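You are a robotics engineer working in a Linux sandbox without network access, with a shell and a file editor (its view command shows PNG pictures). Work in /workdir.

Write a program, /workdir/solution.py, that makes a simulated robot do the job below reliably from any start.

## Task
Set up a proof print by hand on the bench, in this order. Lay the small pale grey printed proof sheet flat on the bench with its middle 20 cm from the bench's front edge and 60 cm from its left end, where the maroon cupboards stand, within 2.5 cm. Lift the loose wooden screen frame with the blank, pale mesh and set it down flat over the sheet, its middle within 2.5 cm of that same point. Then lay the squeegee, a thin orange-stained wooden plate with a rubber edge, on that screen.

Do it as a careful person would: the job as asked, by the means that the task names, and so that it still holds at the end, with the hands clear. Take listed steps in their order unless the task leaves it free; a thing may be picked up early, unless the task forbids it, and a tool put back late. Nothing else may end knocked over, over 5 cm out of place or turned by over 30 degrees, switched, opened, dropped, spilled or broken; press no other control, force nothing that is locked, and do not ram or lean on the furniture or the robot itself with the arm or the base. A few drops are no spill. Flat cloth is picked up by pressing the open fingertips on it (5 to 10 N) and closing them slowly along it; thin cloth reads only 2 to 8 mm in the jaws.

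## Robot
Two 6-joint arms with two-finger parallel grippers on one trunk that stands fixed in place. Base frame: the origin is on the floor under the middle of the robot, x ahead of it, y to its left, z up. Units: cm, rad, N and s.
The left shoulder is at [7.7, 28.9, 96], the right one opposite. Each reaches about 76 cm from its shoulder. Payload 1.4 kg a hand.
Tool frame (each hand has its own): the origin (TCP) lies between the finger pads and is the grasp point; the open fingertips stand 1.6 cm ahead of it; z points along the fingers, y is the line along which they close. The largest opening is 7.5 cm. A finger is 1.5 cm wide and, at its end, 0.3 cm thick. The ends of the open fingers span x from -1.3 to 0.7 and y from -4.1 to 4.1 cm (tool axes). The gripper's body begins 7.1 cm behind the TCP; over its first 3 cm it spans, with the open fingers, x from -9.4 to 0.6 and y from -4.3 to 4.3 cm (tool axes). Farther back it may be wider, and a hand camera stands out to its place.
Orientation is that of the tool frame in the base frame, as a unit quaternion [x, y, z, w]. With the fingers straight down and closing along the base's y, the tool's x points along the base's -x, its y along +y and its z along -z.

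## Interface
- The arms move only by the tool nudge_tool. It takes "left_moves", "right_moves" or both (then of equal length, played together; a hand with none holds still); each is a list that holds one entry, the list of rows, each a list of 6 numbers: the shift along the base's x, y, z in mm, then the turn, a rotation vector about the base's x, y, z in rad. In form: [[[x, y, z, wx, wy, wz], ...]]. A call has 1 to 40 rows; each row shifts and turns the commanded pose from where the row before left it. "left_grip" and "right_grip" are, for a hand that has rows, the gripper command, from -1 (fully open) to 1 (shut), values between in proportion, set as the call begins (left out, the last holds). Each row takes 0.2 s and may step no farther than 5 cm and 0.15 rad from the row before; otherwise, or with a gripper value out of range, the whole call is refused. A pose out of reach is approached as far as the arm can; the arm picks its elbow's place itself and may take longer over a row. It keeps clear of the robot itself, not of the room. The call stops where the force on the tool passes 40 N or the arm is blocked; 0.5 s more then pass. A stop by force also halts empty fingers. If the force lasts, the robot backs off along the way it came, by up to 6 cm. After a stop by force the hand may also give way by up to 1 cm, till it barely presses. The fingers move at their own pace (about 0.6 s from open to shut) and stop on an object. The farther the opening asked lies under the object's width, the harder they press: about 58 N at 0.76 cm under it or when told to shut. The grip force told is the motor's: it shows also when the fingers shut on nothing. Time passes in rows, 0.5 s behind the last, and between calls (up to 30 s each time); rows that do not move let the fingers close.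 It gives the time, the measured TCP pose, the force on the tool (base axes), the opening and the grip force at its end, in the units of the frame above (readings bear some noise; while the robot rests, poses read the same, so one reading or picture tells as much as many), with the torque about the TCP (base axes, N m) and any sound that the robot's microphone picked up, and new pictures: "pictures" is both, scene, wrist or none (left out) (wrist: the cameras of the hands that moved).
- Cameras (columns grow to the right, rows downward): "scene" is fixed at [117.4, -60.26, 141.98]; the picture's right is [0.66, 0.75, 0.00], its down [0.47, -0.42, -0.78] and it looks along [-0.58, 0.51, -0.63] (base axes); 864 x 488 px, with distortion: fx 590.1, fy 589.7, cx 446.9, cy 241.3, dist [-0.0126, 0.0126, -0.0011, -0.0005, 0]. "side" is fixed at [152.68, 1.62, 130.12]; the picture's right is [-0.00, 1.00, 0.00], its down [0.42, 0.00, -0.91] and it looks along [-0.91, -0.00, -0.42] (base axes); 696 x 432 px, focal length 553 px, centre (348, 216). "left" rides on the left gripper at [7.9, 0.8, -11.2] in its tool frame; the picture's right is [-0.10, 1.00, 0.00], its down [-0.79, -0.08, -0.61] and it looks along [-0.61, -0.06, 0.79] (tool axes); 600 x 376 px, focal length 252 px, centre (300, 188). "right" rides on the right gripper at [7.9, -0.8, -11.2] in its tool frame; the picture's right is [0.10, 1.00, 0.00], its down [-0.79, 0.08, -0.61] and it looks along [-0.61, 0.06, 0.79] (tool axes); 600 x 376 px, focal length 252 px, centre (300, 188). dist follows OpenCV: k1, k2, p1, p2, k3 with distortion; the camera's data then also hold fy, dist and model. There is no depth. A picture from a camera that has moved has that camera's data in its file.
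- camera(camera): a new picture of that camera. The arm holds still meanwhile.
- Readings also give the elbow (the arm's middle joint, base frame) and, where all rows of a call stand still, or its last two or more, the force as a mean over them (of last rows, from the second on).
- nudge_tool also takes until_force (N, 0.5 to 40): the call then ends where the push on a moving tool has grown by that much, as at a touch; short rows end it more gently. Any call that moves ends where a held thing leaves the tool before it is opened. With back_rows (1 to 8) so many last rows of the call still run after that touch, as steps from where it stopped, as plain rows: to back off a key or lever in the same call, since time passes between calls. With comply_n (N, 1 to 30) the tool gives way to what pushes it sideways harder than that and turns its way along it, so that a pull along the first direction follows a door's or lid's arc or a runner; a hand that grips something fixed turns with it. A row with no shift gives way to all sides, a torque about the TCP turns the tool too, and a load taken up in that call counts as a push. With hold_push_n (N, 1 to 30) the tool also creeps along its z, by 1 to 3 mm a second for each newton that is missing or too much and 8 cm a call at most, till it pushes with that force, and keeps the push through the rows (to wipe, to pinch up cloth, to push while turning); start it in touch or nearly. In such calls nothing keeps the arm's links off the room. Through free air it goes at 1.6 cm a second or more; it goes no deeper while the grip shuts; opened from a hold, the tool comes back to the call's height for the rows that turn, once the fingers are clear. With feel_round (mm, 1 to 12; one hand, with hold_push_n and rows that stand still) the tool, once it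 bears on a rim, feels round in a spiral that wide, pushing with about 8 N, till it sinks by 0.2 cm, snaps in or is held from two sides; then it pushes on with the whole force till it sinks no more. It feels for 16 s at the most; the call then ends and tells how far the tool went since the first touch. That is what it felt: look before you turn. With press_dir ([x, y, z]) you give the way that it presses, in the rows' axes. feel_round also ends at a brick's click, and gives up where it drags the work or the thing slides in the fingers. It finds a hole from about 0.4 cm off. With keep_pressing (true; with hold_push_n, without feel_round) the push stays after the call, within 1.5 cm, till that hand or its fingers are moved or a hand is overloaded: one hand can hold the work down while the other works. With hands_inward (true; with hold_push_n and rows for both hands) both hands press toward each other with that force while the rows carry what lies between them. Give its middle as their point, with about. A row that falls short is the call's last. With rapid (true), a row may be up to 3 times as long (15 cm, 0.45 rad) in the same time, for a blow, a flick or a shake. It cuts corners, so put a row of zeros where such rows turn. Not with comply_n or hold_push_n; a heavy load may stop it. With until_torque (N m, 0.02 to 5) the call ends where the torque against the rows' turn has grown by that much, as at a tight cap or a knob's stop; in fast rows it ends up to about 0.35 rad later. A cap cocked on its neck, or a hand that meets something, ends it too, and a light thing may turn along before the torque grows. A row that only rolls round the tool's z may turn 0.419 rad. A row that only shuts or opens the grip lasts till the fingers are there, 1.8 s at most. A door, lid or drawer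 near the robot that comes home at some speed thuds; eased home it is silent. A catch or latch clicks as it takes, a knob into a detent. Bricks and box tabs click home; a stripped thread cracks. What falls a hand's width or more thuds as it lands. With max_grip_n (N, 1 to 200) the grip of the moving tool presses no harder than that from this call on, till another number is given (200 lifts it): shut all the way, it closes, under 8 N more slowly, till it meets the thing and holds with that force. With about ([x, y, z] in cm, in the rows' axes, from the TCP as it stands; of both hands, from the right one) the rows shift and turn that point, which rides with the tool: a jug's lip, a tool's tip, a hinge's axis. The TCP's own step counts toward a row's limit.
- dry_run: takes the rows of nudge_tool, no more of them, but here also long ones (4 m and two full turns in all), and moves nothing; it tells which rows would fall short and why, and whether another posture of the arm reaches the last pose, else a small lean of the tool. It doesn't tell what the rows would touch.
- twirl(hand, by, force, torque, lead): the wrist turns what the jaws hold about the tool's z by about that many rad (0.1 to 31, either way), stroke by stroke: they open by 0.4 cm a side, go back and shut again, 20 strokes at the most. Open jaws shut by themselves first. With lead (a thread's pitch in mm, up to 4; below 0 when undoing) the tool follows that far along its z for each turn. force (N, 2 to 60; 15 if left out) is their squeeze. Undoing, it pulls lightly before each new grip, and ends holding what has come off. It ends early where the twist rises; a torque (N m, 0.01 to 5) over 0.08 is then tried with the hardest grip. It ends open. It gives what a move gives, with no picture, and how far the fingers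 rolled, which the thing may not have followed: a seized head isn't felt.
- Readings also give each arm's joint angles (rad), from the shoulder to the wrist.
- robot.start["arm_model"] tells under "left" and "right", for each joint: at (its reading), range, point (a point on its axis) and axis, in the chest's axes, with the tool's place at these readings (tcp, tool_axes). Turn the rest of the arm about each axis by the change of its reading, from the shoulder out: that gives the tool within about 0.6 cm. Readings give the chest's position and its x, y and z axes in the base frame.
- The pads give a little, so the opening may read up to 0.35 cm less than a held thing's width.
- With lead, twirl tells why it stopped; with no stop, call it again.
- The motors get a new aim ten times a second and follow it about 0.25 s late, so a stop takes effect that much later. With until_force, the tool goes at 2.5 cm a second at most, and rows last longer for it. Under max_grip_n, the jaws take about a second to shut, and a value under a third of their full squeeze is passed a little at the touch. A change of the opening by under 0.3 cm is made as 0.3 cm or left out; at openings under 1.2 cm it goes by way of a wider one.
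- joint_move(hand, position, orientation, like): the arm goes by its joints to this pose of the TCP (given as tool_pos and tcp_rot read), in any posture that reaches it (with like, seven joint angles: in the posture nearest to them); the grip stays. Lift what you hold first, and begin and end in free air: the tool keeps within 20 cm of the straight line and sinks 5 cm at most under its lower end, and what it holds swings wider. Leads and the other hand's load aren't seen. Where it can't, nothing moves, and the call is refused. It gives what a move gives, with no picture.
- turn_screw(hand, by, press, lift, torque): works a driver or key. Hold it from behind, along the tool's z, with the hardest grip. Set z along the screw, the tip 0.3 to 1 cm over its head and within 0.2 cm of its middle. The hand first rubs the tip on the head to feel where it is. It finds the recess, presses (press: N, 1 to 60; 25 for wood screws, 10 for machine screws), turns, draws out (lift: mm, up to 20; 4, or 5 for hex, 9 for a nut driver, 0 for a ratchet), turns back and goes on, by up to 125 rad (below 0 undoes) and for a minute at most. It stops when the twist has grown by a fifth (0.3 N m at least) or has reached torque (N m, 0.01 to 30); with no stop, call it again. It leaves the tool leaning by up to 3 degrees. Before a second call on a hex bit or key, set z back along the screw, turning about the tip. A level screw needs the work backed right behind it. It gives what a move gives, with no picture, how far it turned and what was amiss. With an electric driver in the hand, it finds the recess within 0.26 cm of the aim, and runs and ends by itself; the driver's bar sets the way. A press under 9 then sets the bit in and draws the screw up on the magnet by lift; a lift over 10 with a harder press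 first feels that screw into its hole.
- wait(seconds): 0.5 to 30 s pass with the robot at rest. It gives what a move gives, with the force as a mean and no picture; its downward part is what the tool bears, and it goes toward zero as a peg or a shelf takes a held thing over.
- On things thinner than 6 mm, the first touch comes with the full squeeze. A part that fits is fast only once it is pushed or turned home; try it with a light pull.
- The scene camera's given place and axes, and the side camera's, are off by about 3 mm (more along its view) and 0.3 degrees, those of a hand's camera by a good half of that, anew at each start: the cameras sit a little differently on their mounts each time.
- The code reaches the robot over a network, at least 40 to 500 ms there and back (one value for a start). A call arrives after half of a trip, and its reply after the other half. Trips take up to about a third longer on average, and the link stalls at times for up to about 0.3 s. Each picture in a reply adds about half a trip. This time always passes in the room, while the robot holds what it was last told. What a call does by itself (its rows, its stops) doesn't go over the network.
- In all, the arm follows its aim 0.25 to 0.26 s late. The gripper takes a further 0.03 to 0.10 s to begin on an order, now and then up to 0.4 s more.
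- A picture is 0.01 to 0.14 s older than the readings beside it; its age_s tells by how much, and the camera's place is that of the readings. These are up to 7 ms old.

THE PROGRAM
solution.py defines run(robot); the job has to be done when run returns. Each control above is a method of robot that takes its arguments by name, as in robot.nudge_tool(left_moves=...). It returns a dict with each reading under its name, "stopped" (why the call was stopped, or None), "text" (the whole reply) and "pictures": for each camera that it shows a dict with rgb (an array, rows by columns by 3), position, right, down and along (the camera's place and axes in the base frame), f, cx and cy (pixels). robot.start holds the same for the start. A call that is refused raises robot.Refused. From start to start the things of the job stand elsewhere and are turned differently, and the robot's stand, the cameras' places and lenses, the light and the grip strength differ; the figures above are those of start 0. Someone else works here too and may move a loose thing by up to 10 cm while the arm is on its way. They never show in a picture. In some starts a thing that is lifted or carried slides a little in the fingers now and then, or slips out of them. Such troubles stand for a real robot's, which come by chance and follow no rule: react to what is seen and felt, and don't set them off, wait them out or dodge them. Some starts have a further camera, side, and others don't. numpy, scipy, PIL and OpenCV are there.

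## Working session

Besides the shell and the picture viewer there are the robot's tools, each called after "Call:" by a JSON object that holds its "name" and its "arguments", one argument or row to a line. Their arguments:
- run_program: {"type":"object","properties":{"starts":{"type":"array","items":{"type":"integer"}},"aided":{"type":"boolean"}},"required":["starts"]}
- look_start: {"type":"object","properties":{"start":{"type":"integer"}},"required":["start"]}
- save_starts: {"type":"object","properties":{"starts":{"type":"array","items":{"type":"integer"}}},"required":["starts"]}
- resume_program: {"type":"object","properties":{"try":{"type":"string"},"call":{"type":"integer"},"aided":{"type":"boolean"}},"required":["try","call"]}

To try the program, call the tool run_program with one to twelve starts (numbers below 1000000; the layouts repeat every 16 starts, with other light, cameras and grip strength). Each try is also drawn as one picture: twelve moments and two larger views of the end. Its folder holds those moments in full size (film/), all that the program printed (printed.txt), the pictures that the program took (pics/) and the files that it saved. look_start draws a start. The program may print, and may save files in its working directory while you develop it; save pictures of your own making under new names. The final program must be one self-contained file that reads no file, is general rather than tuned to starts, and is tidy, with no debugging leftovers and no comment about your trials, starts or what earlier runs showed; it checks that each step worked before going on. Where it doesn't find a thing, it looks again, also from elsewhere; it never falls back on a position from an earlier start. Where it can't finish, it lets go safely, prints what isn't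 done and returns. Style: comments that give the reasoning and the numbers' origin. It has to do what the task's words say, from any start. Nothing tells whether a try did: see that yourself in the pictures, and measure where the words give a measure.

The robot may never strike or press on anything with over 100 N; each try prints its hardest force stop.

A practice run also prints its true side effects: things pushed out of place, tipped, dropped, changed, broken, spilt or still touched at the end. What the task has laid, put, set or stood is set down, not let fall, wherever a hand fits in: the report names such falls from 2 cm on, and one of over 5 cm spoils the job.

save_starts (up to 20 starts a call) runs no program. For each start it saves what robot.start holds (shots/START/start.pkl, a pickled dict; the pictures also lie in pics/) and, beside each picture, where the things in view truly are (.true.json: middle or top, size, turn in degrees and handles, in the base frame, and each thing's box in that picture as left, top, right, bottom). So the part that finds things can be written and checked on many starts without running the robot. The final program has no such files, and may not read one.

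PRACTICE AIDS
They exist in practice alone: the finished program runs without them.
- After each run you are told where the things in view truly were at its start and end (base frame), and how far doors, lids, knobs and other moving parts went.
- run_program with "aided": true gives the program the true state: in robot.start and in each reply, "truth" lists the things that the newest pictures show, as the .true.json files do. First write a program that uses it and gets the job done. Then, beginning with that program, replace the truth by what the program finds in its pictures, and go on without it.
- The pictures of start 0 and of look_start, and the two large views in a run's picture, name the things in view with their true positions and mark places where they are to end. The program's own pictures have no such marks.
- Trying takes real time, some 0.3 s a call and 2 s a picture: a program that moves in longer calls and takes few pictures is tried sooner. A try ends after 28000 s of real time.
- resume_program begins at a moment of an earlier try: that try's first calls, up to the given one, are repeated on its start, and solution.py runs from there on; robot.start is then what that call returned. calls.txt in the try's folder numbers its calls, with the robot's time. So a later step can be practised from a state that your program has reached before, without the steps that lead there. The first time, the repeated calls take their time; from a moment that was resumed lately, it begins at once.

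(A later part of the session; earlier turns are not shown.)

View /workdir/runs/020_start48002/film.png

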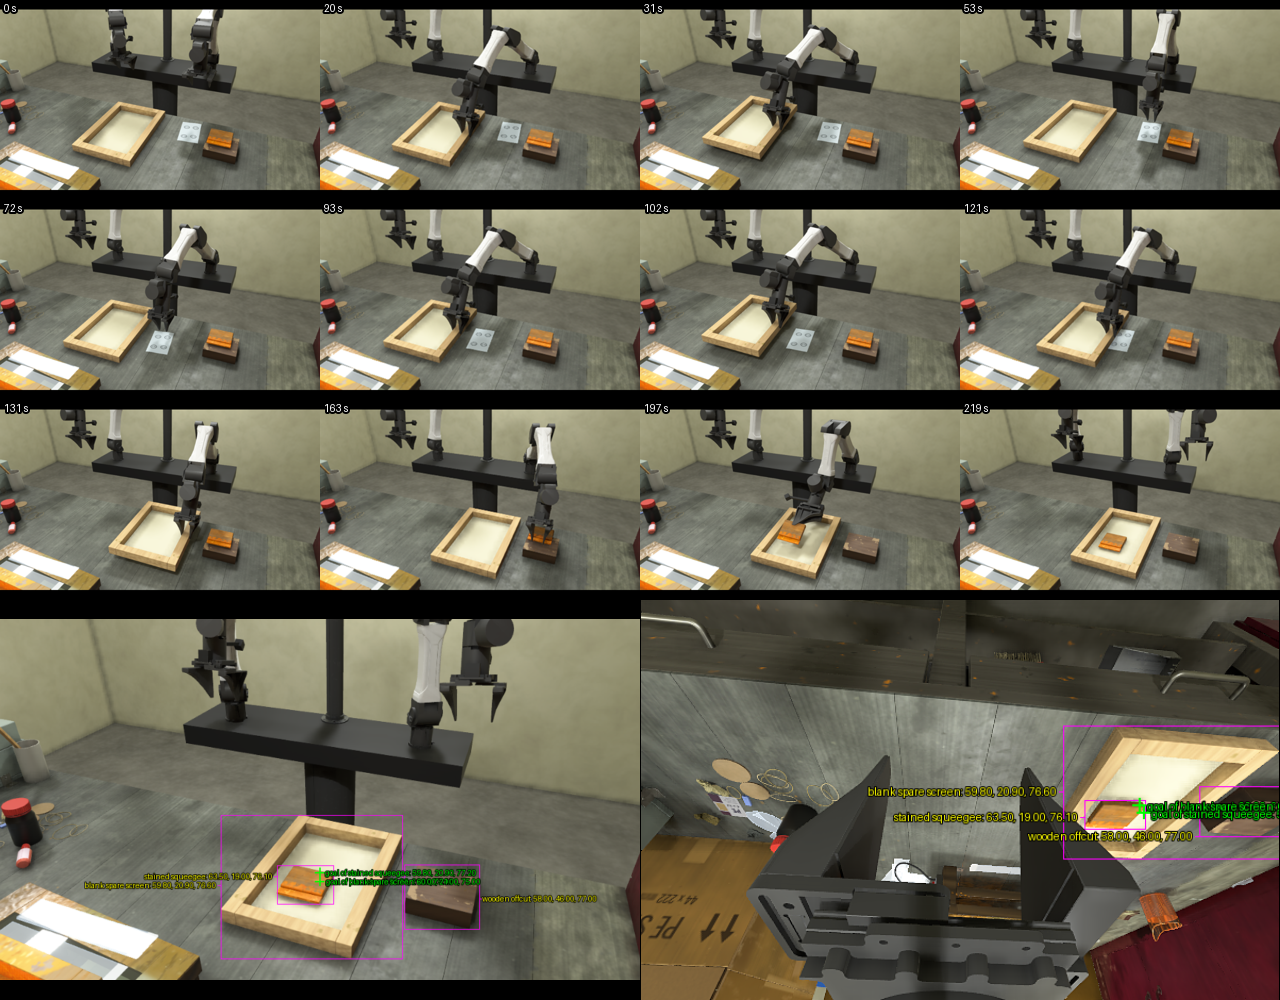

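Call:
{"name": "run_program", "arguments": {
  "starts": [1602,5202,77778,250002,500018,900034]
}}

```text
start 1602: the program ran to its end; ended at 184 s after 162 calls; force stops 0; side effects: none; picture: runs/021_start1602/film.png
truly, at the start (base frame, cm): proof sheet middle [50.0, 31.0, 75.1], its own corners [[42.5, 34.5, 75.0], [43.6, 25.8, 75.0], [57.5, 27.5, 75.0], [56.4, 36.2, 75.0]], 100% lying open; front bench strip top [52.5, 17.0, 75.0], turned -90.0 degrees; blank spare screen middle [60.3, 3.4, 76.6], turned 0.0 degrees; stained squeegee middle [55.9, 45.0, 79.8], turned -90.0 degrees; wooden offcut middle [58.0, 46.0, 77.0], turned -90.0 degrees
truly, at the end (base frame, cm): proof sheet middle [59.2, 21.0, 75.0], its own corners [[51.8, 24.7, 75.0], [52.6, 15.9, 75.0], [66.6, 17.3, 75.0], [65.7, 26.0, 75.0]], 100% lying open; front bench strip top [52.5, 17.0, 75.0], turned -90.0 degrees; blank spare screen middle [59.7, 21.0, 76.6], turned 0.0 degrees; stained squeegee middle [62.0, 18.8, 76.1], turned -92.0 degrees; wooden offcut middle [57.9, 46.0, 77.0], turned -90.0 degrees
truly, parts that move: left bench drawer slides from 0 (shut) to 320 (open) mm: 0 at the start, 0 to 0 on the way, 0 at the end
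The proof print is set up.

start 5202: the program ran to its end; ended at 169 s after 163 calls; force stops 0; side effects: none; picture: runs/021_start5202/film.png
truly, at the start (base frame, cm): proof sheet middle [50.0, 31.0, 75.1], its own corners [[42.5, 34.5, 75.0], [43.6, 25.8, 75.0], [57.5, 27.5, 75.0], [56.4, 36.2, 75.0]], 100% lying open; front bench strip top [52.5, 17.0, 75.0], turned -90.0 degrees; blank spare screen middle [60.3, 3.4, 76.6], turned 0.0 degrees; stained squeegee middle [55.9, 45.0, 79.8], turned -90.0 degrees; wooden offcut middle [58.0, 46.0, 77.0], turned -90.0 degrees; left bench drawer middle [57.5, 28.5, 59.6], slid to 0.0 (shut 0.0, open 32.0)
truly, at the end (base frame, cm): proof sheet middle [59.3, 21.4, 75.0], its own corners [[51.8, 24.8, 75.0], [53.0, 16.1, 75.0], [66.9, 18.0, 75.0], [65.6, 26.8, 75.0]], 100% lying open; front bench strip top [52.5, 17.0, 75.0], turned -90.0 degrees; blank spare screen middle [59.9, 20.9, 76.6], turned 0.0 degrees; stained squeegee middle [63.2, 18.5, 76.1], turned -90.0 degrees; wooden offcut middle [57.9, 46.0, 77.0], turned -90.0 degrees
truly, parts that move: left bench drawer slides from 0 (shut) to 320 (open) mm: 0 at the start, 0 to 0 on the way, 0 at the end
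The proof print is set up.

start 77778: the program ran to its end; ended at 202 s after 189 calls; force stops 0; side effects: none; picture: runs/021_start77778/film.png
truly, at the start (base frame, cm): proof sheet middle [50.0, 31.0, 75.1], its own corners [[42.5, 34.5, 75.0], [43.6, 25.8, 75.0], [57.5, 27.5, 75.0], [56.4, 36.2, 75.0]], 100% lying open; front bench strip top [52.5, 17.0, 75.0], turned -90.0 degrees; blank spare screen middle [60.3, 3.4, 76.6], turned 0.0 degrees; stained squeegee middle [55.9, 45.0, 79.8], turned -90.0 degrees; wooden offcut middle [58.0, 46.0, 77.0], turned -90.0 degrees
truly, at the end (base frame, cm): proof sheet middle [59.6, 21.1, 75.0], its own corners [[52.2, 24.8, 75.0], [53.1, 16.0, 75.0], [67.1, 17.5, 75.0], [66.1, 26.3, 75.0]], 100% lying open; front bench strip top [52.5, 17.0, 75.0], turned -90.0 degrees; blank spare screen middle [59.9, 21.0, 76.6], turned 0.0 degrees; stained squeegee middle [62.9, 19.1, 76.1], turned -88.0 degrees; wooden offcut middle [58.0, 46.0, 77.0], turned -90.0 degrees
truly, parts that move: left bench drawer slides from 0 (shut) to 320 (open) mm: 0 at the start, 0 to 0 on the way, 0 at the end
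Trying again, because the squeegee is not where it was.
The proof print is set up.

start 250002: the program ran to its end; ended at 159 s after 158 calls; force stops 0; side effects: none; picture: runs/021_start250002/film.png
truly, at the start (base frame, cm): proof sheet middle [50.0, 31.0, 75.1], its own corners [[42.5, 34.5, 75.0], [43.6, 25.8, 75.0], [57.5, 27.5, 75.0], [56.4, 36.2, 75.0]], 100% lying open; front bench strip top [52.5, 17.0, 75.0], turned -90.0 degrees; blank spare screen middle [60.3, 3.4, 76.6], turned 0.0 degrees; stained squeegee middle [55.9, 45.0, 79.8], turned -90.0 degrees; wooden offcut middle [58.0, 46.0, 77.0], turned -90.0 degrees; left bench drawer middle [57.5, 28.5, 59.6], slid to 0.0 (shut 0.0, open 32.0)
truly, at the end (base frame, cm): proof sheet middle [59.1, 21.1, 75.0], its own corners [[51.8, 24.9, 75.0], [52.5, 16.1, 75.0], [66.4, 17.2, 75.0], [65.8, 26.0, 75.0]], 100% lying open; front bench strip top [52.5, 17.0, 75.0], turned -90.0 degrees; blank spare screen middle [59.8, 20.8, 76.6], turned 0.0 degrees; stained squeegee middle [61.9, 18.7, 76.1], turned -94.0 degrees; wooden offcut middle [58.0, 46.0, 77.0], turned -90.0 degrees
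truly, parts that move: left bench drawer slides from 0 (shut) to 320 (open) mm: 0 at the start, 0 to 0 on the way, 0 at the end
The proof print is set up.

start 500018: the program ran to its end; ended at 205 s after 189 calls; force stops 0; side effects: none; picture: runs/021_start500018/film.png
truly, at the start (base frame, cm): proof sheet middle [50.0, 31.0, 75.1], its own corners [[42.5, 34.5, 75.0], [43.6, 25.8, 75.0], [57.5, 27.5, 75.0], [56.4, 36.2, 75.0]], 100% lying open; front bench strip top [52.5, 17.0, 75.0], turned -90.0 degrees; blank spare screen middle [60.3, 3.4, 76.6], turned 0.0 degrees; stained squeegee middle [55.9, 45.0, 79.8], turned -90.0 degrees; wooden offcut middle [58.0, 46.0, 77.0], turned -90.0 degrees; left bench drawer middle [57.5, 28.5, 59.6], slid to 0.0 (shut 0.0, open 32.0)
truly, at the end (base frame, cm): proof sheet middle [59.0, 21.1, 75.0], its own corners [[51.5, 24.6, 75.0], [52.6, 15.8, 75.0], [66.5, 17.6, 75.0], [65.4, 26.3, 75.0]], 100% lying open; front bench strip top [52.5, 17.0, 75.0], turned -90.0 degrees; blank spare screen middle [60.2, 21.2, 76.6], turned 0.0 degrees; stained squeegee middle [62.2, 19.7, 76.1], turned -90.0 degrees; wooden offcut middle [58.0, 46.0, 77.0], turned -90.0 degrees
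truly, parts that move: left bench drawer slides from 0 (shut) to 320 (open) mm: 0 at the start, 0 to 0 on the way, 0 at the end
Trying again, because the squeegee is not where it was.
The proof print is set up.

start 900034: the program ran to its end; ended at 218 s after 161 calls; force stops 0; side effects: none; picture: runs/021_start900034/film.png
truly, at the start (base frame, cm): proof sheet middle [50.0, 31.0, 75.1], its own corners [[42.5, 34.5, 75.0], [43.6, 25.8, 75.0], [57.5, 27.5, 75.0], [56.4, 36.2, 75.0]], 100% lying open; front bench strip top [52.5, 17.0, 75.0], turned -90.0 degrees; blank spare screen middle [60.3, 3.4, 76.6], turned 0.0 degrees; stained squeegee middle [55.9, 45.0, 79.8], turned -90.0 degrees; wooden offcut middle [58.0, 46.0, 77.0], turned -90.0 degrees; left bench drawer middle [57.5, 28.5, 59.6], slid to 0.0 (shut 0.0, open 32.0)
truly, at the end (base frame, cm): proof sheet middle [59.4, 21.0, 75.0], its own corners [[52.0, 24.7, 75.0], [52.9, 15.9, 75.0], [66.8, 17.3, 75.0], [65.9, 26.0, 75.0]], 100% lying open; front bench strip top [52.5, 17.0, 75.0], turned -90.0 degrees; blank spare screen middle [59.9, 20.9, 76.6], turned 0.0 degrees; stained squeegee middle [62.1, 18.7, 76.1], turned -92.0 degrees; wooden offcut middle [57.9, 46.0, 77.0], turned -90.0 degrees
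truly, parts that move: left bench drawer slides from 0 (shut) to 320 (open) mm: 0 at the start, 0 to 0 on the way, 0 at the end
The proof print is set up.
```

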